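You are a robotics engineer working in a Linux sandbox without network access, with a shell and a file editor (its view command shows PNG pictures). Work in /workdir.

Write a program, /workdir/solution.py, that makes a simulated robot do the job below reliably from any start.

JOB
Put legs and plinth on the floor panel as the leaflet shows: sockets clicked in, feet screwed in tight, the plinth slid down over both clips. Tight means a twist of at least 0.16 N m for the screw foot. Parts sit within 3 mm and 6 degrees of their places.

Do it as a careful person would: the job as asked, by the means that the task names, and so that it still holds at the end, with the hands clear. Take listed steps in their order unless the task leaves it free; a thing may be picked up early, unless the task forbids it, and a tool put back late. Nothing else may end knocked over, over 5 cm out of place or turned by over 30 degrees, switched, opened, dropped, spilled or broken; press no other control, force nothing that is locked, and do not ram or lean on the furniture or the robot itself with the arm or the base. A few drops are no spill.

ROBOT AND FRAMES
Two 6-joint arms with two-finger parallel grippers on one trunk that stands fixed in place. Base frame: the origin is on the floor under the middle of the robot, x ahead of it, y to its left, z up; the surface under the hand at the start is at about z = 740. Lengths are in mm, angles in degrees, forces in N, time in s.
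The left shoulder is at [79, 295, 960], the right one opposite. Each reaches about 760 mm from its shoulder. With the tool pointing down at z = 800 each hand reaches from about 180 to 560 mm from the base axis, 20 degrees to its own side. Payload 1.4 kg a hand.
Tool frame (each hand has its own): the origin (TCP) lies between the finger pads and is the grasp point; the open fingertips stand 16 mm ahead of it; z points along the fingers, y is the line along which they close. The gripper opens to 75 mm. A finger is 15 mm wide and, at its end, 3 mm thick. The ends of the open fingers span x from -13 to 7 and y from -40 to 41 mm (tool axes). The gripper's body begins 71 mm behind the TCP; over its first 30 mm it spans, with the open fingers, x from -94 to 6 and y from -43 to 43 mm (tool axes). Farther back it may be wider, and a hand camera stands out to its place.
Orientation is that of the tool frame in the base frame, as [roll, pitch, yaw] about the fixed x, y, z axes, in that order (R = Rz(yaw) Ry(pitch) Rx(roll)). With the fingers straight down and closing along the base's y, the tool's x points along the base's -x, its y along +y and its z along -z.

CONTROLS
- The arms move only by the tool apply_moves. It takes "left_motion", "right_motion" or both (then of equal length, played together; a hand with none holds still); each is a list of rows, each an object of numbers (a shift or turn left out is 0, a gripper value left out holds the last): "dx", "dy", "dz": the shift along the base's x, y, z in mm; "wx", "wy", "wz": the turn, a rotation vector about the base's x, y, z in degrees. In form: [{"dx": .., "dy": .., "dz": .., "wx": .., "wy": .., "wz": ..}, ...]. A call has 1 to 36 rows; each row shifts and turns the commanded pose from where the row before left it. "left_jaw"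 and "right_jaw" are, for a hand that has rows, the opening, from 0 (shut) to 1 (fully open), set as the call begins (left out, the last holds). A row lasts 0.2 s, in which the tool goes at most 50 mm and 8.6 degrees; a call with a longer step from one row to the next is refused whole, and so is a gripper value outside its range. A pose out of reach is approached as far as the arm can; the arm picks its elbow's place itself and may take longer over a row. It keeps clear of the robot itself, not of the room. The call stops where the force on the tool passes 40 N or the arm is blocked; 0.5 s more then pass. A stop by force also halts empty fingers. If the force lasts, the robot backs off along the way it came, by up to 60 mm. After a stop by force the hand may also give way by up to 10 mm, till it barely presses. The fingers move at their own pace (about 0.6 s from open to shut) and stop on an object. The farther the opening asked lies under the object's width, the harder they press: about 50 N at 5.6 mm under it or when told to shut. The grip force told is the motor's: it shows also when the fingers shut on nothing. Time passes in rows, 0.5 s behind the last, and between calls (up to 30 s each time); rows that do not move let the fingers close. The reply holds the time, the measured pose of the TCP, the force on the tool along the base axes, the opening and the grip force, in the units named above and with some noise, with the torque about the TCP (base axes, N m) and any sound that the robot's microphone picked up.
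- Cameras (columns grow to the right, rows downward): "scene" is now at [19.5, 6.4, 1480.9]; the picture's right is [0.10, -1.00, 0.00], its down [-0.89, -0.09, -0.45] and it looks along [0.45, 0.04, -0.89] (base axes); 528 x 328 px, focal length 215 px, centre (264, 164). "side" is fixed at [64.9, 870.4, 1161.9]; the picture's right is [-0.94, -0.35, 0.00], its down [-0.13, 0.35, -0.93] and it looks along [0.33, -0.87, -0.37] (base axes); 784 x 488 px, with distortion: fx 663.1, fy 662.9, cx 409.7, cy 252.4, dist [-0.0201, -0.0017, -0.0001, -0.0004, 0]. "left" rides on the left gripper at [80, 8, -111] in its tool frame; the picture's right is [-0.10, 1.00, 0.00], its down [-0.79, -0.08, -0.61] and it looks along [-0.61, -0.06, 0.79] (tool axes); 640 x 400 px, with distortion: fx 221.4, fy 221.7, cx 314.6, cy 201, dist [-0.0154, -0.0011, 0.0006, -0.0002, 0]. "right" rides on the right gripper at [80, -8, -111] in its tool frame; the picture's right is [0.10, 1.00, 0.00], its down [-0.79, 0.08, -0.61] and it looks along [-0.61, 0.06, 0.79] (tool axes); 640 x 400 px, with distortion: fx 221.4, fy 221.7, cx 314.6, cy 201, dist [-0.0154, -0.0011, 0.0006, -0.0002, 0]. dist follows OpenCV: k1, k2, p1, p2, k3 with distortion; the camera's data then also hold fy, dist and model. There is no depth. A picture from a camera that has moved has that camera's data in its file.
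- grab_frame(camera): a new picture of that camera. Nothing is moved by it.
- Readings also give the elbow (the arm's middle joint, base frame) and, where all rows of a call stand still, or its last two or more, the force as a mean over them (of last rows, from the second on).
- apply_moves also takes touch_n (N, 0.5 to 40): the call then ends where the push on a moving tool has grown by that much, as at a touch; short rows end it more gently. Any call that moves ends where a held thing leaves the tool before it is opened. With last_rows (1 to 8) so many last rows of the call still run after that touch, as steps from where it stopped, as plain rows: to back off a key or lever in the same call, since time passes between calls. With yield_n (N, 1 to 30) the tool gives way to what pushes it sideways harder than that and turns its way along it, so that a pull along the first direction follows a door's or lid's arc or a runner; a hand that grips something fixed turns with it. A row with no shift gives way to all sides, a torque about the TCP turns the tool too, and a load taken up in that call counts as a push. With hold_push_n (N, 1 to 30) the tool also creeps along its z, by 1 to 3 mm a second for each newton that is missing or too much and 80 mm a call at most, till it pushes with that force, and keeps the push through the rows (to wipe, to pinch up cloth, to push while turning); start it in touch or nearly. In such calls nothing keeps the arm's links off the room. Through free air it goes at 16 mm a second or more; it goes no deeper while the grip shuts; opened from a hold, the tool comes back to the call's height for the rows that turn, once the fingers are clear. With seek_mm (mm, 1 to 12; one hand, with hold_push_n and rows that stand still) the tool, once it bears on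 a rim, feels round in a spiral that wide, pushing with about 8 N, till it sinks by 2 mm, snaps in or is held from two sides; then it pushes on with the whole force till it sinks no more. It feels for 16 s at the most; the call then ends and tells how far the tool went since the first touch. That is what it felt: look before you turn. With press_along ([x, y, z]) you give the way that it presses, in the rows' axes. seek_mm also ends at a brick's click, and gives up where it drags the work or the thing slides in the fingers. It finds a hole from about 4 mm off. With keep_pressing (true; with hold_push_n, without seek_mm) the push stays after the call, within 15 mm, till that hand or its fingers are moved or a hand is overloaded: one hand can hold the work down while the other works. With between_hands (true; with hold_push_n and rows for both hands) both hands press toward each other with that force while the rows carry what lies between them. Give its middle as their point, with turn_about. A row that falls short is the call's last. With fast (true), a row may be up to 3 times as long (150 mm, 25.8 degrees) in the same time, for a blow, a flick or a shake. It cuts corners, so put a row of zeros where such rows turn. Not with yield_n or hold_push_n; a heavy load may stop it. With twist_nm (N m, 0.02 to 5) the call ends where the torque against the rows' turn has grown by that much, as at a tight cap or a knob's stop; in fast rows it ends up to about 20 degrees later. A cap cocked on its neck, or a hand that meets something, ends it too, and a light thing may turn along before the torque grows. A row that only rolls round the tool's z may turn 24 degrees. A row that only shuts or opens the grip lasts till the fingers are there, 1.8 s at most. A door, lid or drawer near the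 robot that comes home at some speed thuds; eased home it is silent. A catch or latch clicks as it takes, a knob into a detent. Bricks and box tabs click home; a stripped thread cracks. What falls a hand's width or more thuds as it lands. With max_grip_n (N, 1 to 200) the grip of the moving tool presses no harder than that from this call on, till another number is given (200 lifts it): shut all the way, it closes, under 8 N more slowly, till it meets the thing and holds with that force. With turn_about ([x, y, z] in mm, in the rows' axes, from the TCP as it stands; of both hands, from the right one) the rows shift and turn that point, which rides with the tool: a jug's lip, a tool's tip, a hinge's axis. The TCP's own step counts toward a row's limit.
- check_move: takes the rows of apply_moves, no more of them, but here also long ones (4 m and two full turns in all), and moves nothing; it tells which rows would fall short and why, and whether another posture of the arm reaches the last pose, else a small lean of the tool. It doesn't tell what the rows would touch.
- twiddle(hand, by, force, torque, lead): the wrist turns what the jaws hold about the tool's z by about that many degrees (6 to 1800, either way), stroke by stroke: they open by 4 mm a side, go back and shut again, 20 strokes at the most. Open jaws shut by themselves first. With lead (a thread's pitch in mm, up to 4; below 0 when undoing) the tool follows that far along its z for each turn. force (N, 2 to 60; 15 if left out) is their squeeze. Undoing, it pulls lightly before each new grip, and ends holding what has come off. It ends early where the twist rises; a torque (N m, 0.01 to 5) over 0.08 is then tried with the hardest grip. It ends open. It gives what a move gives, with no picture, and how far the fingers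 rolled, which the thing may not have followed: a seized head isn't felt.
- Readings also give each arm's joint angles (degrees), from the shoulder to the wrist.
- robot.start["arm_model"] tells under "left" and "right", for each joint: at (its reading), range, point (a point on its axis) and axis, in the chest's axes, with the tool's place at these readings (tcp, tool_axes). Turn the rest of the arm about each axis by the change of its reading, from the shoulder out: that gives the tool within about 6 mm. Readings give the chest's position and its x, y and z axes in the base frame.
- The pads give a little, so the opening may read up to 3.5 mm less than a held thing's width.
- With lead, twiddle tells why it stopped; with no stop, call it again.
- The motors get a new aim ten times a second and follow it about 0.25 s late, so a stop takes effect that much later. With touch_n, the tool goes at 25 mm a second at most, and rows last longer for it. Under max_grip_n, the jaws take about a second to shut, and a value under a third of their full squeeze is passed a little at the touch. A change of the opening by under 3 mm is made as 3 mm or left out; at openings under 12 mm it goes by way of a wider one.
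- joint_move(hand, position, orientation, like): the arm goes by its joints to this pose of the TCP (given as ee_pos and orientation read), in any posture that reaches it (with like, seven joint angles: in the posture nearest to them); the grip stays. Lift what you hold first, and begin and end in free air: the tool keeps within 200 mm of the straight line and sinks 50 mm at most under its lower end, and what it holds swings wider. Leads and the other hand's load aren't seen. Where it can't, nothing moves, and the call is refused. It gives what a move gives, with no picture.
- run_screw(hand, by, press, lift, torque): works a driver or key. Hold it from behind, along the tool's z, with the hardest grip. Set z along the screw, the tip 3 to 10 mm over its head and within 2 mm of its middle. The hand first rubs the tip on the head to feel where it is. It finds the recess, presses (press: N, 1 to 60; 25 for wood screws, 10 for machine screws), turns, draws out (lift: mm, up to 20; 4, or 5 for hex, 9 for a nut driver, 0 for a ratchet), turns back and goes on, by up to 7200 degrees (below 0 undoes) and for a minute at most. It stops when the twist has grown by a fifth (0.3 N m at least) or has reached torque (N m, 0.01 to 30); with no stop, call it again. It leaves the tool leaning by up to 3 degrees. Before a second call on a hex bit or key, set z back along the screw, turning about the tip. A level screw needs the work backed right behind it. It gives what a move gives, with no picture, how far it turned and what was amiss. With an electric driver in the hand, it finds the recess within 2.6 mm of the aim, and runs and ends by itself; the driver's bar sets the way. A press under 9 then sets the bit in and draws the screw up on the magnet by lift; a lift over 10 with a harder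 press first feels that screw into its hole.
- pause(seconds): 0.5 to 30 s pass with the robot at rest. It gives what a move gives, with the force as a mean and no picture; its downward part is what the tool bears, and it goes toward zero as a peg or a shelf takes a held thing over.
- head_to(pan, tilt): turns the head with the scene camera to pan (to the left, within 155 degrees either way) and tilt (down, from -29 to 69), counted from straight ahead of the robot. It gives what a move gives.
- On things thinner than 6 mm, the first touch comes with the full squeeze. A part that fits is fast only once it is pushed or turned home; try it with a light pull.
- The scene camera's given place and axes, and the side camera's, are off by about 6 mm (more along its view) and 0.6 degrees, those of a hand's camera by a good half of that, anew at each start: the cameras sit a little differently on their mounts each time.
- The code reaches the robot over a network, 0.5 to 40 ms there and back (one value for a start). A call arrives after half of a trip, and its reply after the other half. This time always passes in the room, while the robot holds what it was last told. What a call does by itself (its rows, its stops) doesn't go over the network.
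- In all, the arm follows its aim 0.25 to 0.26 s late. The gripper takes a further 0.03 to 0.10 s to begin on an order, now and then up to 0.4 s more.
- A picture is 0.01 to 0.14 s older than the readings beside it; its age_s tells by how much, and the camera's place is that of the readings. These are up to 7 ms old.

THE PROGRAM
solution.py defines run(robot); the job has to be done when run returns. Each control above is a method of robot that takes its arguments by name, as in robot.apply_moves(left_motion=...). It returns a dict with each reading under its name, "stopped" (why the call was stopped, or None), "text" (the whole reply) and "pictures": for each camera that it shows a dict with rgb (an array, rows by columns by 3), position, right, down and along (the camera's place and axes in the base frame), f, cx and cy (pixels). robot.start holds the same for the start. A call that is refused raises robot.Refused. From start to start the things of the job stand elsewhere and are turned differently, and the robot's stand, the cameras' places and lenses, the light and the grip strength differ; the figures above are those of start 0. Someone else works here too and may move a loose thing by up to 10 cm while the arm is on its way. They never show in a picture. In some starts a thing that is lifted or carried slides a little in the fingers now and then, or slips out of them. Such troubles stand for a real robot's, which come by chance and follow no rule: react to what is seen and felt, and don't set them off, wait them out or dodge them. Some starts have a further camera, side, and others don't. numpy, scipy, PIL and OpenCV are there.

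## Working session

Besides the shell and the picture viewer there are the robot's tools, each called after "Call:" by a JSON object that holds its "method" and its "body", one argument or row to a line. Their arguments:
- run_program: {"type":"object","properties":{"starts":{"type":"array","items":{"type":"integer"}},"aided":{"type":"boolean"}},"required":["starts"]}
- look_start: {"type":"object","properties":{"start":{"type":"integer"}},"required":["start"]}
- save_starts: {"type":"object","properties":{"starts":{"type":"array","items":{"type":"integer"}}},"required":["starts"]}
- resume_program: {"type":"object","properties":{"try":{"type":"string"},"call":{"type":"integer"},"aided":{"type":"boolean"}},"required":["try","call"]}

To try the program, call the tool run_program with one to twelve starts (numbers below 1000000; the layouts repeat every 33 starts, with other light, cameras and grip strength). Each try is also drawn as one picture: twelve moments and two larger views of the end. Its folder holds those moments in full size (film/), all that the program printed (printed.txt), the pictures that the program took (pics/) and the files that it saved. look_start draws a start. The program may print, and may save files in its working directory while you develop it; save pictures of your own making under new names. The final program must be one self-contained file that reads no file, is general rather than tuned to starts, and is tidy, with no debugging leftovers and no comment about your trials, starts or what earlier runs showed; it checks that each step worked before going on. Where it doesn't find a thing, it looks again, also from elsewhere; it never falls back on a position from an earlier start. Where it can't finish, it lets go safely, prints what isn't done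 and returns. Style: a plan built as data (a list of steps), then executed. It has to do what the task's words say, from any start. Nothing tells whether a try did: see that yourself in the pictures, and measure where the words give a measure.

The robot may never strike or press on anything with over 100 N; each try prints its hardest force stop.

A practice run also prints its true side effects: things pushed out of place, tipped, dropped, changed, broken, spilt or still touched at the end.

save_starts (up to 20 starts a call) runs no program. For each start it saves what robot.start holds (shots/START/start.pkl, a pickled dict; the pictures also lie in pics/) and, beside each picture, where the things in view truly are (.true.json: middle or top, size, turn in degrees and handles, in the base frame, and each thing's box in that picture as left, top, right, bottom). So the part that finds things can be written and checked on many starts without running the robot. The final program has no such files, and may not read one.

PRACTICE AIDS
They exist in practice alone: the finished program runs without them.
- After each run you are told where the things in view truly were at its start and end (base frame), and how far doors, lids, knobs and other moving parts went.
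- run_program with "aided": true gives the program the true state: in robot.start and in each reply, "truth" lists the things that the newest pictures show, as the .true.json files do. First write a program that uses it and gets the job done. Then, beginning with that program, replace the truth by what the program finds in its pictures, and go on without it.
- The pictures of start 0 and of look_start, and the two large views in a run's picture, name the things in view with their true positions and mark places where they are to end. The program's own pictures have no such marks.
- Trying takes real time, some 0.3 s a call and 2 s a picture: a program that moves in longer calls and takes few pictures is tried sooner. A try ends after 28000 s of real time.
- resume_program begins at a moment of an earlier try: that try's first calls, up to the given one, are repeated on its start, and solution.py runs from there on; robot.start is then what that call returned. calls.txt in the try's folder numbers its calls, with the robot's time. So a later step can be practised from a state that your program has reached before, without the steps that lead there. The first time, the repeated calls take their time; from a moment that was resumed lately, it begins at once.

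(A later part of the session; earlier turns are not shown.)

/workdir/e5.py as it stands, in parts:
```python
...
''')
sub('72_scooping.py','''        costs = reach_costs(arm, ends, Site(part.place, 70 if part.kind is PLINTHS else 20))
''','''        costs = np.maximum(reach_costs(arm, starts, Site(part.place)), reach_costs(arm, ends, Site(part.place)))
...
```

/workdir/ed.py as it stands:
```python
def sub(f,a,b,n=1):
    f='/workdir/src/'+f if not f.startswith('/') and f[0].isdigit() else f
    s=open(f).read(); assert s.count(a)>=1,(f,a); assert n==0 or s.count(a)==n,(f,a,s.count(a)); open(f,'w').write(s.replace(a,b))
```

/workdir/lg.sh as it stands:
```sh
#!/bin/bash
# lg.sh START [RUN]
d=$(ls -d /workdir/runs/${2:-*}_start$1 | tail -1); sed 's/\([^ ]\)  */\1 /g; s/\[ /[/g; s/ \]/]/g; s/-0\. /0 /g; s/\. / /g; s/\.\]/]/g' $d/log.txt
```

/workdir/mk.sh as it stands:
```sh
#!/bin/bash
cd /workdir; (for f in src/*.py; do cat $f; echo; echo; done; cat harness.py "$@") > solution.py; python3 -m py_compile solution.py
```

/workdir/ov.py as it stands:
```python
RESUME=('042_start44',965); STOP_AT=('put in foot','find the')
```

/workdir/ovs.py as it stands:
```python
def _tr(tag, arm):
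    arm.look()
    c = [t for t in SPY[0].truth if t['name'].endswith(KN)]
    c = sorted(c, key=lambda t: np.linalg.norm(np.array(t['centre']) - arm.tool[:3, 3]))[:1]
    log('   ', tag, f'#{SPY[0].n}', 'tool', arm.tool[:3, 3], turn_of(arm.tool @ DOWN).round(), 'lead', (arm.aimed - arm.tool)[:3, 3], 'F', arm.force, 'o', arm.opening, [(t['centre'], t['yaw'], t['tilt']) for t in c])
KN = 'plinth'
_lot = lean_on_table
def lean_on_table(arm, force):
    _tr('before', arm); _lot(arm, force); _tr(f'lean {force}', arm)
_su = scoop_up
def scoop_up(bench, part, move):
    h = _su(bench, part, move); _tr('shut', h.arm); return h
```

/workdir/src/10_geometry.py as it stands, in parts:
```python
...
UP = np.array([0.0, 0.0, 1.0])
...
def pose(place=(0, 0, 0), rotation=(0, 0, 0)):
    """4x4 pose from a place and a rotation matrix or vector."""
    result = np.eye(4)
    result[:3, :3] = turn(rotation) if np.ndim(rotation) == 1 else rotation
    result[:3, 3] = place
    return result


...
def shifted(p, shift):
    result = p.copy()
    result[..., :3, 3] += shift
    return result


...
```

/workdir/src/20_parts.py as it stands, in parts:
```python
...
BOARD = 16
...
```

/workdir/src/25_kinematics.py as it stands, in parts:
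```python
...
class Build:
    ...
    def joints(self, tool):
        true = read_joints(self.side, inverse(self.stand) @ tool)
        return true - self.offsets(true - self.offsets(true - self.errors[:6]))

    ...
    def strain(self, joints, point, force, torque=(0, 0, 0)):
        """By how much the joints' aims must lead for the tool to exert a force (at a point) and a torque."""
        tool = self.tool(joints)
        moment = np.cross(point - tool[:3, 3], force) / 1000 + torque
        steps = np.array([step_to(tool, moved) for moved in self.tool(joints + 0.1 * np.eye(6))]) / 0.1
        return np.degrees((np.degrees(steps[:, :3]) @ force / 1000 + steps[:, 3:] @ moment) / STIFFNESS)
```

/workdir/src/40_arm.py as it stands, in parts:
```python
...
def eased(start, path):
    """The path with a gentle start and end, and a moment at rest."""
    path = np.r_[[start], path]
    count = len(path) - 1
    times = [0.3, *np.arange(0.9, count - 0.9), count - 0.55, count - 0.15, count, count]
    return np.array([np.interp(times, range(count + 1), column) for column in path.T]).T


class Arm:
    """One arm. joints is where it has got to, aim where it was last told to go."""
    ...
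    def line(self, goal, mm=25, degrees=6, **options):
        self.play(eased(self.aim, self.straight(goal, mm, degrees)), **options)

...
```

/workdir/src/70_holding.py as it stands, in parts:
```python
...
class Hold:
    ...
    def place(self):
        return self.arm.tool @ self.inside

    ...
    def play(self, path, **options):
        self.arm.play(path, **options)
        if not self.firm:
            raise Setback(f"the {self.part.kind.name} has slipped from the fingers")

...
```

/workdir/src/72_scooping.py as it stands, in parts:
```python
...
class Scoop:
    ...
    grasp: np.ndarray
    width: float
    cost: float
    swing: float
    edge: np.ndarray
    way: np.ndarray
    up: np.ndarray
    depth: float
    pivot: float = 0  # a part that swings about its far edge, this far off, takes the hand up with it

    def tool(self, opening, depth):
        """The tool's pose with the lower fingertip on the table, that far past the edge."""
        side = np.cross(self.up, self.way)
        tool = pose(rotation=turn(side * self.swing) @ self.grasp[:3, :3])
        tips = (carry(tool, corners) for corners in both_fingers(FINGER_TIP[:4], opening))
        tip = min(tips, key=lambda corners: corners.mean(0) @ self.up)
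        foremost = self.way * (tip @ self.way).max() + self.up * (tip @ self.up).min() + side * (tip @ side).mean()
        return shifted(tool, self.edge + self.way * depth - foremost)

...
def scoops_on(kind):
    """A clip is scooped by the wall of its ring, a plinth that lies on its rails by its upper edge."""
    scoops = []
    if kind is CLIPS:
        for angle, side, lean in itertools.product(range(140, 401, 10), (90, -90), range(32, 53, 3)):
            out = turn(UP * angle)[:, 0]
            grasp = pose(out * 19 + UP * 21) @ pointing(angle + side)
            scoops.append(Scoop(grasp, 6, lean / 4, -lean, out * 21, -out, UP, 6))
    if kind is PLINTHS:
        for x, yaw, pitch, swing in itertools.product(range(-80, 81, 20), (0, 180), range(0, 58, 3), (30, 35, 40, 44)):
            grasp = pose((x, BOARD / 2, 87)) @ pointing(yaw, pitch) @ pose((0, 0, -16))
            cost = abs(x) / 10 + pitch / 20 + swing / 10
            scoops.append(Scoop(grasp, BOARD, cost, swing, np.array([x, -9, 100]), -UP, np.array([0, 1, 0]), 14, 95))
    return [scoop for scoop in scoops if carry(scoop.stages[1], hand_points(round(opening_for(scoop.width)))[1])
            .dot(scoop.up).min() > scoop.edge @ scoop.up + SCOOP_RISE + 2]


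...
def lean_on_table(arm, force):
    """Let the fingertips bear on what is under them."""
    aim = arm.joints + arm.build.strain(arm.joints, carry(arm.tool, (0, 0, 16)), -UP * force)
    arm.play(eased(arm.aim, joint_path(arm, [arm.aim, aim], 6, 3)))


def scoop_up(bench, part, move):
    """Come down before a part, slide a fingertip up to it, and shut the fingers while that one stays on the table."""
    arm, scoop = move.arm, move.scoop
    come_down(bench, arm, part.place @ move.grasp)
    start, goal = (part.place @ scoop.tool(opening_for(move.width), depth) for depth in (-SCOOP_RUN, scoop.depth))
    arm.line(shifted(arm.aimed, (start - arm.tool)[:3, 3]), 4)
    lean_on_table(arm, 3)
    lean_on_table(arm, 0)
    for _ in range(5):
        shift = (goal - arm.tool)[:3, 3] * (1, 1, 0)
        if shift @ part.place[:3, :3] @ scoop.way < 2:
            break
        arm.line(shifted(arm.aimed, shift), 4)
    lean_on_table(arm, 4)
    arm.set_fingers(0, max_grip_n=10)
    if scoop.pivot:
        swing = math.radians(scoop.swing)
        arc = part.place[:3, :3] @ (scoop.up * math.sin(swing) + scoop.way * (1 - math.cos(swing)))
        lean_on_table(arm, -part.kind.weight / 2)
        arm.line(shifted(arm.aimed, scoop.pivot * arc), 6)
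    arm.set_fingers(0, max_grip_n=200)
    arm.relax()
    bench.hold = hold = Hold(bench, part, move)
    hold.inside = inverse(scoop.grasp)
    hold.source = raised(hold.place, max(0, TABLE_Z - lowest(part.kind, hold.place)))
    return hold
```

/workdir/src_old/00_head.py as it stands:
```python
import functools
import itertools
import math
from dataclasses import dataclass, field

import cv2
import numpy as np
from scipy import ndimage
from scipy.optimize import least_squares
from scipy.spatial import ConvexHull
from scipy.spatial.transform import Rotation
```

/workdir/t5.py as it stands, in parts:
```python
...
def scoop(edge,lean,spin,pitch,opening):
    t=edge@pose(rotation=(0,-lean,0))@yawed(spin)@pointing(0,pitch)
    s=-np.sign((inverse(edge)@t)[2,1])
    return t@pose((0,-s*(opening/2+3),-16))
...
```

View /workdir/v/a.png

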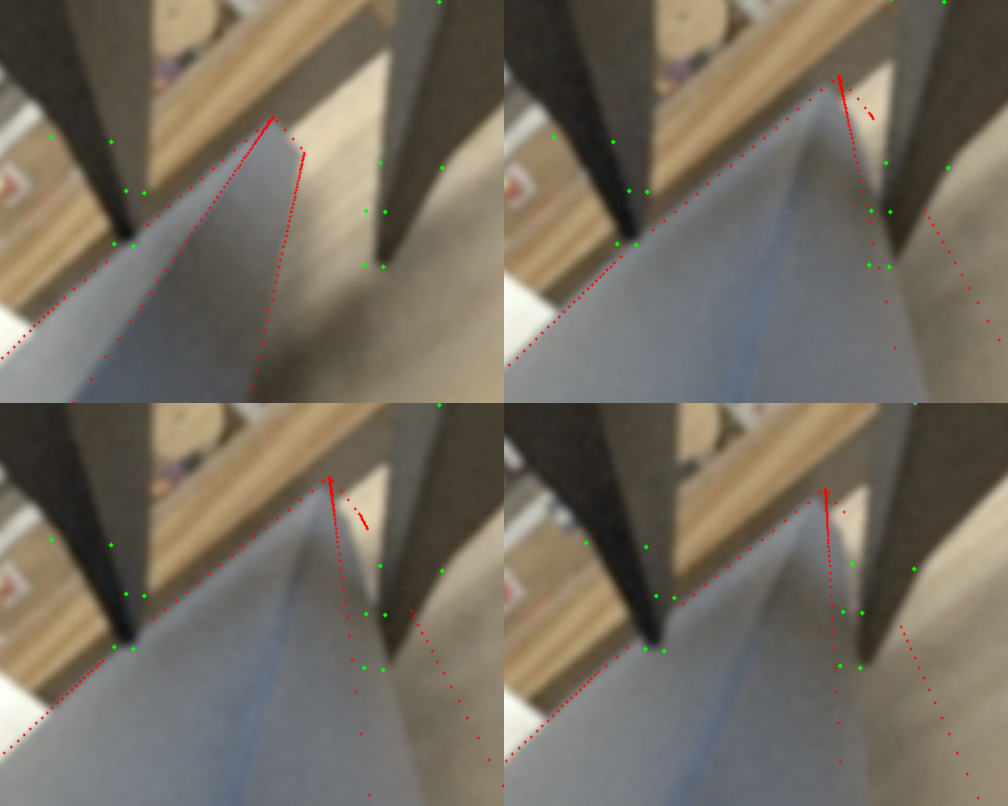

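```bash
cd /workdir && python3 - <<'E'
from ed import sub
sub('72_scooping.py', '''    pivot: float = 0  # a part that swings about its far edge, this far off, takes the hand up with it

''', '''    span: float = 0  # a wide part is first reared about its far edge, which is this far off

    def rearing(self):
        """The fingertip's way as it rears the part: always pushing a little, and at last sliding deeper under it."""
        angles = np.radians(np.linspace(0, self.swing, 13)[1:])
        path = self.span * (np.outer(1 - np.cos(angles) + 0.35 * angles, self.way) + np.outer(np.sin(angles), self.up))
        return np.r_[path, path[-1] + np.outer(np.arange(1, 5), 6 * self.way - self.up)]

''')
sub('72_scooping.py', "np.array([0, 1, 0]), 14, 95))", "np.array([0, 1, 0]), 14, 91))")
sub('72_scooping.py', "pose((x, BOARD / 2, 87))", "pose((x, BOARD / 2, 80))")
sub('72_scooping.py', '''    lean_on_table(arm, 4)
    arm.set_fingers(0, max_grip_n=10)
    if scoop.pivot:
        swing = math.radians(scoop.swing)
        arc = part.place[:3, :3] @ (scoop.up * math.sin(swing) + scoop.way * (1 - math.cos(swing)))
        lean_on_table(arm, -part.kind.weight / 2)
        arm.line(shifted(arm.aimed, scoop.pivot * arc), 6)
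''', '''    if scoop.span:
        path = arm.build.joints(shifted(np.array([arm.aimed]), scoop.rearing() @ part.place[:3, :3].T))
        lead = arm.build.strain(path[-1], arm.build.tool(path[-1])[:3, 3], part.kind.weight / 3 * UP)
        arm.play(eased(arm.aim, path + np.outer(np.linspace(0, 1, len(path)), lead)))
    else:
        lean_on_table(arm, 4)
    arm.set_fingers(0, max_grip_n=7)
''')
E
grep -n "^def shifted" -A8 src/10_geometry.py; cat >> ovs.py <<'E'
_sf = Arm.set_fingers
def set_fingers(arm, opening, **o):
    if o.get('max_grip_n') in (7,): _tr('pre-shut', arm)
    _sf(arm, opening, **o)
    if o.get('max_grip_n') in (7,): _tr('light', arm)
Arm.set_fingers = set_fingers
E
```

```text
47:def shifted(p, shift):
48-    result = p.copy()
49-    result[..., :3, 3] += shift
50-    return result
51-
52-
53-def raised(p, height):
54-    return shifted(p, UP * height)
55-
```

```bash
cd /workdir && python3 - <<'E'
from ed import sub
sub('72_scooping.py', "arm.build.joints(shifted(np.array([arm.aimed]), scoop.rearing() @ part.place[:3, :3].T))", "arm.build.joints(np.array([shifted(arm.aimed, part.place[:3, :3] @ way) for way in scoop.rearing()]))")
E
./mk.sh ovs.py ov.py
```

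```text
(no output)
```

Call:
{"method": "resume_program", "body": {
  "try": "042_start44",
  "call": 965,
  "aided": true
}}

```text
start 44: the program ran to its end; ended at 1955 s after 23 calls; force stops 0; side effects: none; picture: runs/044_start44/film.png
truly, at the start (base frame, mm): floor panel middle [437.0, 43.0, 749.0], turned -92.0 degrees; leg tube middle [310.0, 394.0, 794.0], turned 34.0 degrees; plinth clip middle [585.0, -177.0, 756.0], turned -133.0 degrees; leg tube middle [380.0, 238.0, 794.0], turned -163.0 degrees; plinth clip middle [533.0, -291.0, 756.0], turned -178.0 degrees; leg tube middle [518.0, 313.0, 794.0], turned 116.0 degrees; leg tube middle [632.0, 274.0, 785.0], turned 39.0 degrees; short plinth middle [537.0, -466.0, 753.0], turned -170.0 degrees; leg socket middle [383.0, 444.0, 768.0], turned -86.0 degrees; leg socket middle [569.0, 457.0, 767.0], turned -170.0 degrees; leg socket middle [390.0, 358.0, 768.0], turned -86.0 degrees; leg socket middle [605.0, 364.0, 763.0], turned 50.0 degrees; screw foot middle [368.0, -173.0, 771.0], turned -90.0 degrees; screw foot middle [368.0, -260.0, 771.0], turned -90.0 degrees; screw foot middle [485.0, -205.0, 770.0], turned 84.0 degrees; screw foot middle [461.0, -290.0, 770.0], turned 27.0 degrees
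truly, at the end (base frame, mm): floor panel middle [437.0, 43.0, 749.0], turned -92.0 degrees; leg tube middle [340.0, 152.0, 809.0], turned -30.0 degrees; plinth clip middle [520.0, -64.0, 791.0], turned 89.0 degrees; leg tube middle [520.0, 145.0, 809.0], turned -152.0 degrees; plinth clip middle [528.0, 144.0, 791.0], turned 88.0 degrees; leg tube middle [513.0, -65.0, 809.0], turned 88.0 degrees; leg tube middle [333.0, -58.0, 809.0], turned -33.0 degrees; short plinth middle [532.0, -447.0, 753.0], turned -176.0 degrees; leg socket middle [333.0, -58.0, 766.0], turned -92.0 degrees; leg socket middle [513.0, -65.0, 766.0], turned 88.0 degrees; leg socket middle [340.0, 152.0, 766.0], turned -92.0 degrees; leg socket middle [520.0, 145.0, 766.0], turned 88.0 degrees; screw foot middle [368.0, -173.0, 771.0], turned -90.0 degrees; screw foot middle [368.0, -260.0, 771.0], turned -90.0 degrees; screw foot middle [485.0, -205.0, 770.0], turned 84.0 degrees; screw foot middle [461.0, -290.0, 770.0], turned 27.0 degrees
put in the plinth: the plinth has slipped from the fingers
```

```bash
cd /workdir && ./lg.sh 44 044 | cut -c1-200 | tail -n +8 | head -44
```

```text
 scoop_up( plinth<[534.8 -416.5 747.8] y10 t90> Scoop(35.4 right swing 44 edge [-20 -9 100] [0 -45 0]) ) #967
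    before #972 tool [524.9 -531.9 766.6] [47 -39 -9] lead [-0.7 0.2 -6.5] F [-1.1 0.8 0.7] o 36.0 [([537.0, -466.0, 753.0], -170.0, 90)]
    lean 3 #974 tool [524.7 -531.8 765.9] [46 -39 -9] lead [-5.5 -1.3 -15.6] F [1.4 -0.7 2.6] o 35.6 [([537.0, -466.0, 753.0], -170.0, 90)]
    before #975 tool [524.7 -531.8 765.9] [46 -39 -9] lead [-5.5 -1.3 -15.6] F [1.4 -0.7 2.6] o 35.6 [([537.0, -466.0, 753.0], -170.0, 90)]
    lean 0 #977 tool [525.2 -530.6 769.7] [46 -39 -9] lead [-0.5 -1.2 -3.8] F [-0.5 1.1 0.1] o 36.0 [([537.0, -466.0, 753.0], -170.0, 90)]
    pre-shut #981 tool [506.1 -428.2 830.8] [47 -39 -9] lead [0.4 -1.1 -1.3] F [1.3 -0.4 -1] o 36.0 [([532.0, -447.0, 753.0], -176.0, 90)]
    light #983 tool [506.5 -427.9 831.9] [47 -40 -9] lead [0 -1.3 -2.3] F [-0.5 -0.1 0.6] o 0.0 [([532.0, -447.0, 753.0], -176.0, 90)]
    shut #987 tool [507 -425.3 833.7] [47 -40 -9] lead [0.6 -0.1 -1.4] F [1.9 -2.1 -1.5] o 0.0 [([532.0, -447.0, 753.0], -176.0, 90)]
SETBACK the plinth has slipped from the fingers
== find the panel and the parts #988 t=1954.8 real=27
END #988 t=1954.8 real=27
```

```bash
cd /workdir; ls; wc -l src/*.py; cat mk.sh; cat ov.py; cat ovs.py
```

```text
C.pkl
D.pkl
__pycache__
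base.py
bore.npy
cal.pkl
cal.py
cal2.py
cal3.py
cal4.py
cam.py
ce.py
cs.py
cy.py
d1.py
d2.py
dbg.py
dev.py
dims.py
e1.py
e10.py
e11.py
e12.py
e13.py
e2.py
e3.py
e4.py
e5.py
e6.py
e7.py
e8.py
e9.py
ed.py
es.py
exlib.py
exp.py
fix1.py
fix2.py
harness.py
ih.pkl
ih.py
ihd.py
ihe.py
ihf.py
ihg.py
kin0.py
lg.sh
lg2.sh
lint.py
lq.sh
mem.py
mk.sh
mos.py
o1.txt
o_cal.py
o_r.py
ov.py
ov_jm.py
ovs.py
pe.py
pe_out.txt
pics
pl.py
pp.py
pp2.py
q1.py
q2.py
q3.py
recal.py
runs
shots
solution.py
sp.py
src
src_old
st.py
start0
t1.py
t10.py
t11.py
t12.py
t13.py
t14.py
t15.py
t16.py
t17.py
t18.py
t19.py
t2.py
t20.py
t21.py
t22.py
t3.py
t4.py
t5.py
t6.py
t7.py
t8.py
t9.py
tr.py
v
    13 src/00_head.py
   150 src/10_geometry.py
   121 src/20_parts.py
   143 src/25_kinematics.py
   158 src/30_vision.py
   133 src/40_arm.py
   130 src/45_room.py
   129 src/50_calibration.py
   264 src/55_finding.py
   180 src/60_grasps.py
   313 src/65_bench.py
   182 src/70_holding.py
   108 src/72_scooping.py
    44 src/73_fetching.py
   179 src/75_fitting.py
   118 src/78_screwing.py
   110 src/80_plan.py
  2475 total
#!/bin/bash
cd /workdir; (for f in src/*.py; do cat $f; echo; echo; done; cat harness.py "$@") > solution.py; python3 -m py_compile solution.py
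RESUME=('042_start44',965); STOP_AT=('put in foot','find the')
def _tr(tag, arm):
    arm.look()
    c = [t for t in SPY[0].truth if t['name'].endswith(KN)]
    c = sorted(c, key=lambda t: np.linalg.norm(np.array(t['centre']) - arm.tool[:3, 3]))[:1]
    log('   ', tag, f'#{SPY[0].n}', 'tool', arm.tool[:3, 3], turn_of(arm.tool @ DOWN).round(), 'lead', (arm.aimed - arm.tool)[:3, 3], 'F', arm.force, 'o', arm.opening, [(t['centre'], t['yaw'], t['tilt']) for t in c])
KN = 'plinth'
_lot = lean_on_table
def lean_on_table(arm, force):
    _tr('before', arm); _lot(arm, force); _tr(f'lean {force}', arm)
_su = scoop_up
def scoop_up(bench, part, move):
    h = _su(bench, part, move); _tr('shut', h.arm); return h
_sf = Arm.set_fingers
def set_fingers(arm, opening, **o):
    if o.get('max_grip_n') in (7,): _tr('pre-shut', arm)
    _sf(arm, opening, **o)
    if o.get('max_grip_n') in (7,): _tr('light', arm)
Arm.set_fingers = set_fingers
```

```bash
cd /workdir; cat src/72_scooping.py src/73_fetching.py
```

```text
# ---------------------------------------------------------------- scooping up what no plain grasp reaches

SCOOP_RUN, SCOOP_RISE = 12, 12  # a fingertip starts so far from the edge, and so high


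@dataclass
class Scoop:
    """One fingertip slides along the table to an edge; as the fingers shut, the part swings into line with them.

    In the part's frame: the grasp that comes of it, the point where the edge meets the table, the ways in and up."""

    grasp: np.ndarray
    width: float
    cost: float
    swing: float
    edge: np.ndarray
    way: np.ndarray
    up: np.ndarray
    depth: float
    span: float = 0  # a wide part is first reared about its far edge, which is this far off

    def rearing(self):
        """The fingertip's way as it rears the part: always pushing a little, and at last sliding deeper under it."""
        angles = np.radians(np.linspace(0, self.swing, 13)[1:])
        path = self.span * (np.outer(1 - np.cos(angles) + 0.35 * angles, self.way) + np.outer(np.sin(angles), self.up))
        return np.r_[path, path[-1] + np.outer(np.arange(1, 5), 6 * self.way - self.up)]

    def tool(self, opening, depth):
        """The tool's pose with the lower fingertip on the table, that far past the edge."""
        side = np.cross(self.up, self.way)
        tool = pose(rotation=turn(side * self.swing) @ self.grasp[:3, :3])
        tips = (carry(tool, corners) for corners in both_fingers(FINGER_TIP[:4], opening))
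        tip = min(tips, key=lambda corners: corners.mean(0) @ self.up)
        foremost = self.way * (tip @ self.way).max() + self.up * (tip @ self.up).min() + side * (tip @ side).mean()
        return shifted(tool, self.edge + self.way * depth - foremost)

    def stages(self):
        """Where the open hand starts and where it ends, both somewhat raised."""
        return [shifted(self.tool(opening_for(self.width), depth), self.up * SCOOP_RISE)
                for depth in (-SCOOP_RUN, self.depth)]


@functools.cache
def scoops_on(kind):
    """A clip is scooped by the wall of its ring, a plinth that lies on its rails by its upper edge."""
    scoops = []
    if kind is CLIPS:
        for angle, side, lean in itertools.product(range(140, 401, 10), (90, -90), range(32, 53, 3)):
            out = turn(UP * angle)[:, 0]
            grasp = pose(out * 19 + UP * 21) @ pointing(angle + side)
            scoops.append(Scoop(grasp, 6, lean / 4, -lean, out * 21, -out, UP, 6))
    if kind is PLINTHS:
        for x, yaw, pitch, swing in itertools.product(range(-80, 81, 20), (0, 180), range(0, 58, 3), (30, 35, 40, 44)):
            grasp = pose((x, BOARD / 2, 80)) @ pointing(yaw, pitch) @ pose((0, 0, -16))
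            cost = abs(x) / 10 + pitch / 20 + swing / 10
            scoops.append(Scoop(grasp, BOARD, cost, swing, np.array([x, -9, 100]), -UP, np.array([0, 1, 0]), 14, 91))
    return [scoop for scoop in scoops if carry(scoop.stages[1], hand_points(round(opening_for(scoop.width)))[1])
            .dot(scoop.up).min() > scoop.edge @ scoop.up + SCOOP_RISE + 2]


def plan_scoop(bench, part):
    """The best scoop for a part, as a move that has the scoop's start for its grasp."""
    scoops = [scoop for scoop in scoops_on(part.kind) if part.place[2, :3] @ scoop.up > 0.8]
    moves = []
    for arm in bench.arms if scoops else ():
        starts, ends = part.place @ np.swapaxes([scoop.stages for scoop in scoops], 0, 1)
        costs = np.maximum(reach_costs(arm, starts, Site(part.place)), reach_costs(arm, ends, Site(part.place)))
        costs += [scoop.cost for scoop in scoops]
        for k in np.argsort(costs)[:min(40, np.isfinite(costs).sum())]:
            tools, widths = np.array([starts[k], ends[k]]), np.full(2, scoops[k].width)
            cost = 2 * REGRASP_COST + costs[k] + crowding(arm, tools, widths, PICK_LIFT, bench.obstacles(part)).max()
            moves.append(Move(cost, arm, scoops[k].stages[0], scoops[k].width, None, False, scoops[k]))
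    return min((move for move in moves if np.isfinite(move.cost)), key=lambda move: move.cost, default=None)


def lean_on_table(arm, force):
    """Let the fingertips bear on what is under them."""
    aim = arm.joints + arm.build.strain(arm.joints, carry(arm.tool, (0, 0, 16)), -UP * force)
    arm.play(eased(arm.aim, joint_path(arm, [arm.aim, aim], 6, 3)))


def scoop_up(bench, part, move):
    """Come down before a part, slide a fingertip up to it, and shut the fingers while that one stays on the table."""
    arm, scoop = move.arm, move.scoop
    come_down(bench, arm, part.place @ move.grasp)
    start, goal = (part.place @ scoop.tool(opening_for(move.width), depth) for depth in (-SCOOP_RUN, scoop.depth))
    arm.line(shifted(arm.aimed, (start - arm.tool)[:3, 3]), 4)
    lean_on_table(arm, 3)
    lean_on_table(arm, 0)
    for _ in range(5):
        shift = (goal - arm.tool)[:3, 3] * (1, 1, 0)
        if shift @ part.place[:3, :3] @ scoop.way < 2:
            break
        arm.line(shifted(arm.aimed, shift), 4)
    if scoop.span:
        path = arm.build.joints(np.array([shifted(arm.aimed, part.place[:3, :3] @ way) for way in scoop.rearing()]))
        lead = arm.build.strain(path[-1], arm.build.tool(path[-1])[:3, 3], part.kind.weight / 3 * UP)
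        arm.play(eased(arm.aim, path + np.outer(np.linspace(0, 1, len(path)), lead)))
    else:
        lean_on_table(arm, 4)
    arm.set_fingers(0, max_grip_n=7)
    arm.set_fingers(0, max_grip_n=200)
    arm.relax()
    bench.hold = hold = Hold(bench, part, move)
    hold.inside = inverse(scoop.grasp)
    hold.source = raised(hold.place, max(0, TABLE_Z - lowest(part.kind, hold.place)))
    return hold
# ---------------------------------------------------------------- fetching a part


def plan_way(bench, part, ends):
    """A part's first move on its way to one of the ends. It is scooped up if plain grasps are very awkward."""
    moves = [bench.plan_move(part, ends)]
    if moves[0] is None or moves[0].cost > 5 * REGRASP_COST:
        moves.append(plan_scoop(bench, part))
    if not any(moves):
        bench.bumps.clear()
    return min(filter(None, moves), key=lambda move: move.cost, default=None)


def fetch(bench, part, move, ends, slot=None):
    """Take a part, changing the grasp on the way as needed. Gives the hold and the end that it suits."""
    for _ in range(4):
        if move is None:
            break
        move = come_over(bench, part, move, lambda: plan_way(bench, part, ends))
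        hold = (scoop_up if move.scoop else take)(bench, part, move)
        if move.last and slot and slot.has_entered(bench.panel, part.place):
            return hold, move.goal
        lift_off(hold, 2 if move.scoop else 1)
        move = bench.plan_move(part, ends) or move
        if move.scoop:
            break
        if move.last:
            return hold, move.goal
        set_down(hold, move.goal)
        move = plan_way(bench, part, ends)
    raise Setback(f"no way was found to bring the {part.kind.name} to its place")


def put_aside(bench, part, ends=None):
    """Move a loose part to where it is out of the way."""
    ends = ends or bench.resting_sites(part)
    set_down(*fetch(bench, part, plan_way(bench, part, ends), ends))


def sites_under(bench, part):
    """Where a lying plinth can stand on the patch of table that it covers."""
    ridge = carry(part.place, (0, BOARD / 2, 50 - np.clip(250 * part.place[2, 2], -25, 25)))
    middle = pose((*ridge[:2], TABLE_Z), (0, 0, heading(part.place[:, 0])))
    return [Site(middle @ yawed(yaw) @ pose((0, -BOARD / 2, 0))) for yaw in (0, 180)]
```

```bash
cd /workdir; cat src/00_head.py src/10_geometry.py src/20_parts.py src/25_kinematics.py
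```

```text
import contextlib
import functools
import itertools
import math
from collections.abc import Callable
from dataclasses import dataclass

import cv2
import numpy as np
from scipy import ndimage
from scipy.optimize import least_squares
from scipy.spatial import ConvexHull
from scipy.spatial.transform import Rotation
# ---------------------------------------------------------------- geometry

UP = np.array([0.0, 0.0, 1.0])


def turn(vector):
    """Rotation matrix of a rotation vector in degrees."""
    return cv2.Rodrigues(np.radians(np.array(vector, float)))[0]


def turn_of(matrix):
    """Rotation vector, in degrees, of a rotation matrix or a pose."""
    return np.degrees(Rotation.from_matrix(matrix[:3, :3]).as_rotvec())


def pose(place=(0, 0, 0), rotation=(0, 0, 0)):
    """4x4 pose from a place and a rotation matrix or vector."""
    result = np.eye(4)
    result[:3, :3] = turn(rotation) if np.ndim(rotation) == 1 else rotation
    result[:3, 3] = place
    return result


def yawed(degrees):
    return pose(rotation=(0, 0, degrees))


def inverse(p):
    return np.linalg.inv(p)


def carry(p, points):
    """Points of the frame p (or of each of many frames), in the frame that p is given in."""
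    origin = p[:3, 3] if p.ndim == 2 else p[..., None, :3, 3]
    return np.asarray(points, float) @ np.swapaxes(p[..., :3, :3], -1, -2) + origin


def nudged(p, step):
    """p shifted by step[:3] and turned about its origin by step[3:], in world axes (also for many steps)."""
    step = np.asarray(step, float)
    result = np.broadcast_to(p, (*step.shape[:-1], 4, 4)).copy()
    result[..., :3, :3] = Rotation.from_rotvec(step[..., 3:], True).as_matrix() @ p[..., :3, :3]
    result[..., :3, 3] += step[..., :3]
    return result


def shifted(p, shift):
    result = p.copy()
    result[..., :3, 3] += shift
    return result


def raised(p, height):
    return shifted(p, UP * height)


def step_to(a, b):
    """The step with which nudged() takes a to b."""
    return np.r_[b[:3, 3] - a[:3, 3], turn_of(b[:3, :3] @ a[:3, :3].T)]


def unit(vectors):
    return vectors / (np.linalg.norm(vectors, axis=-1, keepdims=True) + 1e-12)


def heading(vector):
    return math.degrees(math.atan2(vector[1], vector[0]))


def tilt_of(p):
    return math.degrees(math.acos(np.clip(p[2, 2], -1, 1)))


def wrapped(angle, period=360):
    return (angle + period / 2) % period - period / 2


def ring(radius, z, sides=40, phase=0.0):
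    angles = np.radians(phase) + np.arange(sides) * 2 * np.pi / sides
    return np.c_[radius * np.cos(angles), radius * np.sin(angles), np.full(sides, z)]


def prism(radius, low, high, sides=40, phase=0.0):
    return np.r_[ring(radius, low, sides, phase), ring(radius, high, sides, phase)]


def box(xs, ys, zs):
    return np.array(list(itertools.product(xs, ys, zs)), float)


class Shape:
    """A union of convex solids, with the rims of its holes and points along all its edges."""

    def __init__(self, solids, rims=(), spacing=2.5):
        self.solids, self.rims, self.planes, lines = solids, rims, [], []
        for vertices in solids:
            hull = ConvexHull(vertices)
            self.planes.append(np.unique(hull.equations.round(6), axis=0))
            for face, others in enumerate(hull.neighbors):
                for corner, other in enumerate(others):
                    first, second = hull.equations[[face, other], :3]
                    if face < other and first @ second < 0.9999:
                        ends = vertices[np.delete(hull.simplices[face], corner)]
                        lines.append((*ends, first, second, first @ second > 0.95))
        for loop, normal in rims:
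            lines += [(a, b, normal, normal, False) for a, b in zip(loop, np.roll(loop, 1, 0))]
        rows = []
        for a, b, first, second, smooth in lines:
            length = np.linalg.norm(b - a)
            count = math.ceil(length / spacing)
            rows += [np.r_[a + (b - a) * (k + 0.5) / count, (b - a) / length, first, second,
                           smooth, length / count] for k in range(count)]
        rows = np.array(rows)
        self.points, self.tangents, self.first, self.second = np.split(rows[:, :12], 4, axis=1)
        self.smooth, self.lengths = rows[:, 12] > 0, rows[:, 13]
        self.corners = np.concatenate(solids)
        self.radius = np.linalg.norm(self.corners, axis=1).max()

    def hides(self, points, eye, margin):
        """Which points the shape, grown by margin, hides from the eye (all in its own frame)."""
        hidden = np.zeros(len(points), bool)
        for planes in self.planes:
            near = points @ planes[:, :3].T + planes[:, 3] - margin
            slope = near - (planes[:, :3] @ eye + planes[:, 3] - margin) + 1e-9
            crossing = near / slope
            enter = np.where(slope > 0, crossing, 0).max(1)
            leave = np.where(slope < 0, crossing, 1).min(1)
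            hidden |= np.maximum(enter, 0) < np.minimum(leave, 1)
        return hidden

    def distance(self, points):
        """Roughly how far the points (in its own frame) lie outside of the shape."""
        return np.min([(points @ p[:, :3].T + p[:, 3]).max(-1) for p in self.planes], axis=0)

    def edges_from(self, eye):
        """Indices of the edge points that can be seen from the eye."""
        sight = eye - self.points
        first, second = (sight * self.first).sum(1) > 0, (sight * self.second).sum(1) > 0
        chosen = np.flatnonzero(np.where(self.smooth, first ^ second, first | second))
        return chosen[~self.hides(self.points[chosen], eye, -0.15)]


def surface_points(vertices, spacing):
    """Points on the faces of a convex solid, about that far apart."""
    hull, points = ConvexHull(vertices), []
    for a, b, c in vertices[hull.simplices]:
        count = math.ceil(2 * max(np.linalg.norm([b - a, c - a, c - b], axis=1)) / spacing)
        points += [a + (i * (b - a) + j * (c - a)) / count for i in range(count + 1) for j in range(count + 1 - i)]
    points = np.r_[vertices[hull.vertices], points]
    return points[np.unique((points / spacing).round(), axis=0, return_index=True)[1]]
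# ---------------------------------------------------------------- the parts
# Each part's frame has its z axis up as the part is to end, and its origin on the face that seats.

TABLE_Z, TRAY_Z, PANEL_Z = 740.0, 749.5, 758.0
LEG_PLACES = ((-105, 80), (105, 80), (-105, -100), (105, -100))  # the first two: plinth side (+y)
PEG_OFFSETS = (-25, 25)
PEG_LENGTH, PLATE, BOSS_TOP = 10, 4, 25.3
HEX_LENGTH, TUBE_LENGTH = 18.5, 90
CLIP_HEIGHT, TAB_END = 14, 37
FOOT_HEIGHT, DISC = 42, 12
BOARD = 16

HOLES = np.array([(x, y + offset, 0) for x, y in LEG_PLACES for offset in PEG_OFFSETS], float)
PANEL = Shape([box((-149, 149), (-150, 150), (-18, 0))], [(ring(5, 0, 16) + hole, UP) for hole in HOLES], 5)
SOCKET = Shape(
    [box((-26.5, 26.5), (-34.5, 34.5), (0.1, PLATE - 0.1)), prism(20.8, PLATE - 0.1, BOSS_TOP),
     *(prism(4.5, -PEG_LENGTH, 0, 24) + (0, y, 0) for y in PEG_OFFSETS)],
    [(ring(16.7, BOSS_TOP, 6, 30), UP)])
TUBE = Shape([prism(15, 0, HEX_LENGTH, 6, 30), prism(16.5, HEX_LENGTH, TUBE_LENGTH)], [(ring(12.3, TUBE_LENGTH), UP)])
CLIP_RING = Shape([prism(21, 0, CLIP_HEIGHT)])
CLIP_TAB = Shape([box((-3.5, 3.5), (21, TAB_END - 3), (3, 11)),
                  box((-10, 10), (TAB_END - 3, TAB_END), (0, CLIP_HEIGHT))])
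CLIP = Shape([*CLIP_RING.solids, *CLIP_TAB.solids], [(ring(16.8, CLIP_HEIGHT), UP), (ring(16.8, 0), -UP)])
FOOT = Shape([prism(27, FOOT_HEIGHT - DISC, FOOT_HEIGHT), np.r_[ring(9, 0), prism(11.7, 2.7, FOOT_HEIGHT - DISC)]])
PLINTH = Shape(
    [box((-149, 149), (0, BOARD), (0, 100)),
     *(box((x + side * 4.7, x + side * 14.7), (-9, 0), (21, 51)) for x in (-105, 105) for side in (-1, 1))], spacing=5)


@dataclass(eq=False)
class Kind:
    """A sort of part."""

    name: str
    shape: Shape
    count: int
    colour: str
    period: float  # it is the same again after this turn about its z axis
    rests: tuple  # (share, least, greatest) tilt of its z axis as it may lie about
    stands: tuple  # turns from upright in which it can be set down
    seat: float  # height of its origin over the panel when it has been put in
    entry: float  # height over the seat at which it first meets what takes it
    weight: float = 0.3

    @property
    def middle(self):
        return (self.shape.corners.min(0) + self.shape.corners.max(0)) / 2

    @property
    def round(self):
        return self.period <= 60

    def in_line(self, step):
        """Whether a part that is this step away from its seat can be inside of what takes it."""
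        play, tilt = (4.5, 5.5) if self in (SOCKETS, PLINTHS) else (12, 8)
        return np.hypot(*step[:2]) < play and np.hypot(*step[3:5]) < tilt


UPRIGHT = (0, 0, 0)
SOCKETS = Kind("socket", SOCKET, 4, "dark", 180, ((4, 0, 4), (5, 8, 48), (1, 60, 110), (1, 176, 180)),
               ((0, 24, 0), (0, -24, 0)), 0, PEG_LENGTH)
TUBES = Kind("tube", TUBE, 4, "grey", 60, ((2, 0, 3), (4, 88, 92), (2, 10, 170), (1, 177, 180)),
             (UPRIGHT, (90, 0, 0), (0, 90, 0)), 6, 20)
CLIPS = Kind("clip", CLIP, 2, "orange", 360, ((1, 0, 3), (2, 3, 28)), (UPRIGHT,), 26, 70)
FEET = Kind("foot", FOOT, 4, "dark", 20, ((2, 0, 3), (2, 55, 70), (1, 177, 180)),
            (UPRIGHT, (62, 0, 0), (0, 62, 0)), 80, 16)
PLINTHS = Kind("plinth", PLINTH, 1, "blue", 360, ((3, 0, 2), (3, 88, 92), (1, 5, 85)), (UPRIGHT,), 0, 27, weight=3.0)
KINDS = (SOCKETS, TUBES, CLIPS, FEET, PLINTHS)
THREAD_LENGTH, THREAD_TURN = 12, 1440


@dataclass(eq=False)
class Part:
    kind: Kind
    place: np.ndarray


@dataclass(eq=False)
class Slot:
    """A part's place on the panel. fast: the part in it has been clicked or screwed home; turned: by how far."""

    name: str
    kind: Kind
    spot: tuple
    part: Part = None
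    fast: bool = False
    turned: float = 0
    tried: bool = False
    doubts: int = 0

    @property
    def done(self):
        return self.part is not None and (self.fast or self.kind is not FEET)

    def poses(self, panel):
        """The ways that a part can sit in it."""
        sunk = THREAD_LENGTH * self.turned / THREAD_TURN
        return [panel @ pose((*self.spot, self.kind.seat - sunk), (0, 0, yaw)) for yaw in range(0, 360, self.kind.period)]

    def nearest(self, panel, place):
        return min(self.poses(panel), key=lambda seat: abs(step_to(seat, place)[5]))

    def has_entered(self, panel, place):
        """Whether a part at that place has found its way in, though it may not be home."""
        step = step_to(self.nearest(panel, place), place)
        return step[2] < self.kind.entry - 2.5 and self.kind.in_line(step)

    def holds(self, seat, place, leeway=1.0):
        """Whether a part at that place is home."""
        limits = np.array([3, 3, 3, 4, 4, 180 if self.kind.round else 3 if self.kind is CLIPS else 4])
        step = step_to(seat, place)
        step[2] = max(step[2], step[2] / 2)
        return bool((np.abs(step) < leeway * limits).all())


@functools.cache
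def panel_with(slots):
    """The panel and the parts in these slots as one shape."""
    things = [(PANEL, pose()), *((slot.kind.shape, slot.poses(pose())[0]) for slot in slots)]
    return Shape([carry(place, solid) for shape, place in things for solid in shape.solids],
                 [(carry(place, loop), normal) for shape, place in things for loop, normal in shape.rims], 4)
# ---------------------------------------------------------------- the arms' build

JOINT_LOW = np.array([-148, -88, 18, -88, 2, -118.0])
JOINT_HIGH = np.array([173, 118, 175, 88, 178, 118.0])
UPPER_ARM, FOREARM, WRIST_LINK = 264, (245, 60), 74
STIFFNESS = np.array([80, 80, 80, 10, 10, 10.0])  # N m per radian
WRIST_IN_TOOL = np.array([-44, 0, -166.25])
DOWN = pose(rotation=(0, 180, 0))

FINGER_TIP = np.r_[box((-4, 6), (0, 3), (16,)), box((-25, 6), (0, 8), (-10,))]
FINGER = np.r_[box((-4, 6), (0, 3), (16,)), box((-46, 6), (0, 19), (-35,)), box((-50, 6), (0, 26), (-50, -62))]
FINGER_BACK = np.r_[box((-46,), (0, 19), (-35,)), box((-94, -46), (0, 26), (-50, -66))]
PALM = box((-94, 8), (-45, 45), (-105, -68))
WRIST = box((-84, -4), (-40, 40), (-140, -105))
CAMERA_STALK = box((0, 97), (-24, 24), (-135, -94))


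def pointing(yaw=0.0, pitch=0.0, roll=0.0):
    """Turn of a tool that points down, then leans sideways by roll and toward its yaw by pitch."""
    return yawed(yaw) @ pose(rotation=(0, -pitch, 0)) @ pose(rotation=(roll, 0, 0)) @ DOWN


def both_fingers(points, opening):
    one = points + (0, opening / 2, 0)
    return [one, one * (1, -1, 1)]


@functools.cache
def hand_shape(opening):
    return Shape([*both_fingers(FINGER, opening), *both_fingers(FINGER_BACK, opening), PALM, WRIST], spacing=50)


def link_poses(side, joints):
    """For joint readings (n x 6): the tool's poses, and the places of shoulder, elbow and both wrist joints."""
    q = np.atleast_2d(joints)
    azimuth = np.radians(-side * q[:, 0])
    outward = np.c_[np.cos(azimuth), np.sin(azimuth), np.zeros(len(q))]

    def link(out, up, lean):
        cos, sin = np.cos(np.radians(lean))[:, None], np.sin(np.radians(lean))[:, None]
        return outward * (out * cos + up * sin) + UP * (up * cos - out * sin)

    lean = q[:, 1:4].sum(1) - 180
    shoulder = (60, 300 * side, 960) + 20 * outward
    elbow = shoulder + link(0, UPPER_ARM, q[:, 1])
    knuckle = elbow + link(*FOREARM, q[:, 1] + q[:, 2] - 90)
    wrist = knuckle + link(0, -WRIST_LINK, lean)
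    angles = np.c_[-side * q[:, 0], lean, side * (q[:, 4] - 90)]
    axes = Rotation.from_euler("ZYX", angles, True) * Rotation.from_rotvec(np.outer(side * q[:, 5], UP), True)
    tool = np.tile(np.eye(4), (len(q), 1, 1))
    tool[:, :3, :3] = axes.as_matrix() @ DOWN[:3, :3]
    tool[:, :3, 3] = wrist - tool[:, :3, :3] @ WRIST_IN_TOOL
    return tool, np.stack([shoulder, elbow, knuckle, wrist], 1)


def read_pose(side, joints):
    """The tool's pose as the robot reckons it from the joint readings."""
    tool = link_poses(side, joints)[0]
    return tool if np.ndim(joints) == 2 else tool[0]


def read_joints(side, tool):
    """The inverse of read_pose. Out of reach, the elbow's angle comes out under its limit."""
    x, y, z = np.moveaxis(tool[..., :3, 3] + tool[..., :3, :3] @ WRIST_IN_TOOL - (60, 300 * side, 960), -1, 0)
    azimuth = np.arctan2(y, x)
    axes = tool[..., :3, :3] @ DOWN[:3, :3]
    cos, sin = np.cos(azimuth)[..., None], np.sin(azimuth)[..., None]
    out, across = cos * axes[..., 0, :] + sin * axes[..., 1, :], cos * axes[..., 1, :] - sin * axes[..., 0, :]
    lean = np.arctan2(out[..., 2], axes[..., 2, 2])
    roll, spin = np.arcsin(np.clip(-across[..., 2], -1, 1)), np.arctan2(across[..., 0], across[..., 1])
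    x, z = np.hypot(x, y) - 20 + WRIST_LINK * np.sin(lean), z + WRIST_LINK * np.cos(lean)
    span, forearm = np.hypot(x, z), np.hypot(*FOREARM)

    def corner(a, b, opposite):
        return np.arccos(np.clip((a ** 2 + b ** 2 - opposite ** 2) / (2 * a * b), -1, 1))

    shoulder = np.pi / 2 - np.arctan2(z, x) - corner(span, UPPER_ARM, forearm)
    elbow = np.pi - corner(UPPER_ARM, forearm, span) + math.atan2(FOREARM[1], FOREARM[0])
    elbow -= np.maximum(span - UPPER_ARM - forearm, 0) / 100
    return np.degrees(np.stack([-side * azimuth, shoulder, elbow, lean + np.pi - shoulder - elbow,
                                np.pi / 2 + side * roll, side * spin], -1))


def joint_room(joints):
    """Degrees left to the nearest joint limit."""
    return np.minimum(joints - JOINT_LOW, JOINT_HIGH - joints).min(-1)


def within_limits(joints):
    """Readings that the joints can take and that leave the tool about where these would put it."""
    short = np.maximum(JOINT_LOW[2] - joints[..., 2:3], 0)
    joints = joints + short * (0, 0, 1, -1, 0, 0) + np.minimum(short, 4) / 2 * (0, -1, 0, 1, 0, 0)
    return np.clip(joints, JOINT_LOW - 0.5, JOINT_HIGH + 0.5)


class Build:
    """One arm as it truly is. Its errors: joint zeros (6), the camera's place and turn (6),
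    the base's lean and place (5), and how much more than usual four joints give under weight."""

    SPREAD = np.array([1, 1, 1, 3, 3, 3, 4, 4, 4, 0.5, 0.5, 0.5, 1, 1, 10, 10, 10, 0.03, 0.06, 0.2, 0.2])
    USUAL_GIVE = np.array([0.05, 0.12, 0.33, 0.25])

    def __init__(self, side, stated_mount, errors=np.zeros(len(SPREAD))):
        self.side, self.stated_mount, self.errors = side, stated_mount, errors
        self.mount = nudged(stated_mount, errors[6:12])
        foot = np.array([60, 300 * side, 900.0])
        self.stand = pose(foot + errors[14:17], (*errors[12:14], 0)) @ pose(-foot)

    def with_errors(self, errors):
        return Build(self.side, self.stated_mount, errors)

    def offsets(self, joints):
        """What the joints' true angles have over their readings."""
        _, shoulder, elbow, pitch, roll, _ = np.radians(np.moveaxis(joints, -1, 0))
        lean = shoulder + elbow + pitch
        at_wrist = np.sin(lean) * (0.97 + 0.63 * np.sin(roll))
        at_elbow = at_wrist + 5.1 * np.sin(shoulder + elbow - 0.24)
        torques = np.stack([at_elbow + 8.5 * np.sin(shoulder), at_elbow, at_wrist,
                            -0.63 * np.cos(roll) * np.cos(lean)], -1)
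        result = np.zeros_like(joints) + self.errors[:6]
        result[..., 1:5] += torques * (self.USUAL_GIVE + self.errors[17:]) + 0.12 * np.tanh(torques / 0.08)
        return result

    def tool(self, joints):
        return self.stand @ read_pose(self.side, joints + self.offsets(joints))

    def camera(self, joints):
        return self.tool(joints) @ self.mount

    def joints(self, tool):
        true = read_joints(self.side, inverse(self.stand) @ tool)
        return true - self.offsets(true - self.offsets(true - self.errors[:6]))

    def links(self, joints):
        tool, places = link_poses(self.side, joints + self.offsets(joints))
        return self.stand @ tool, carry(self.stand, places)

    def strain(self, joints, point, force, torque=(0, 0, 0)):
        """By how much the joints' aims must lead for the tool to exert a force (at a point) and a torque."""
        tool = self.tool(joints)
        moment = np.cross(point - tool[:3, 3], force) / 1000 + torque
        steps = np.array([step_to(tool, moved) for moved in self.tool(joints + 0.1 * np.eye(6))]) / 0.1
        return np.degrees((np.degrees(steps[:, :3]) @ force / 1000 + steps[:, 3:] @ moment) / STIFFNESS)
```

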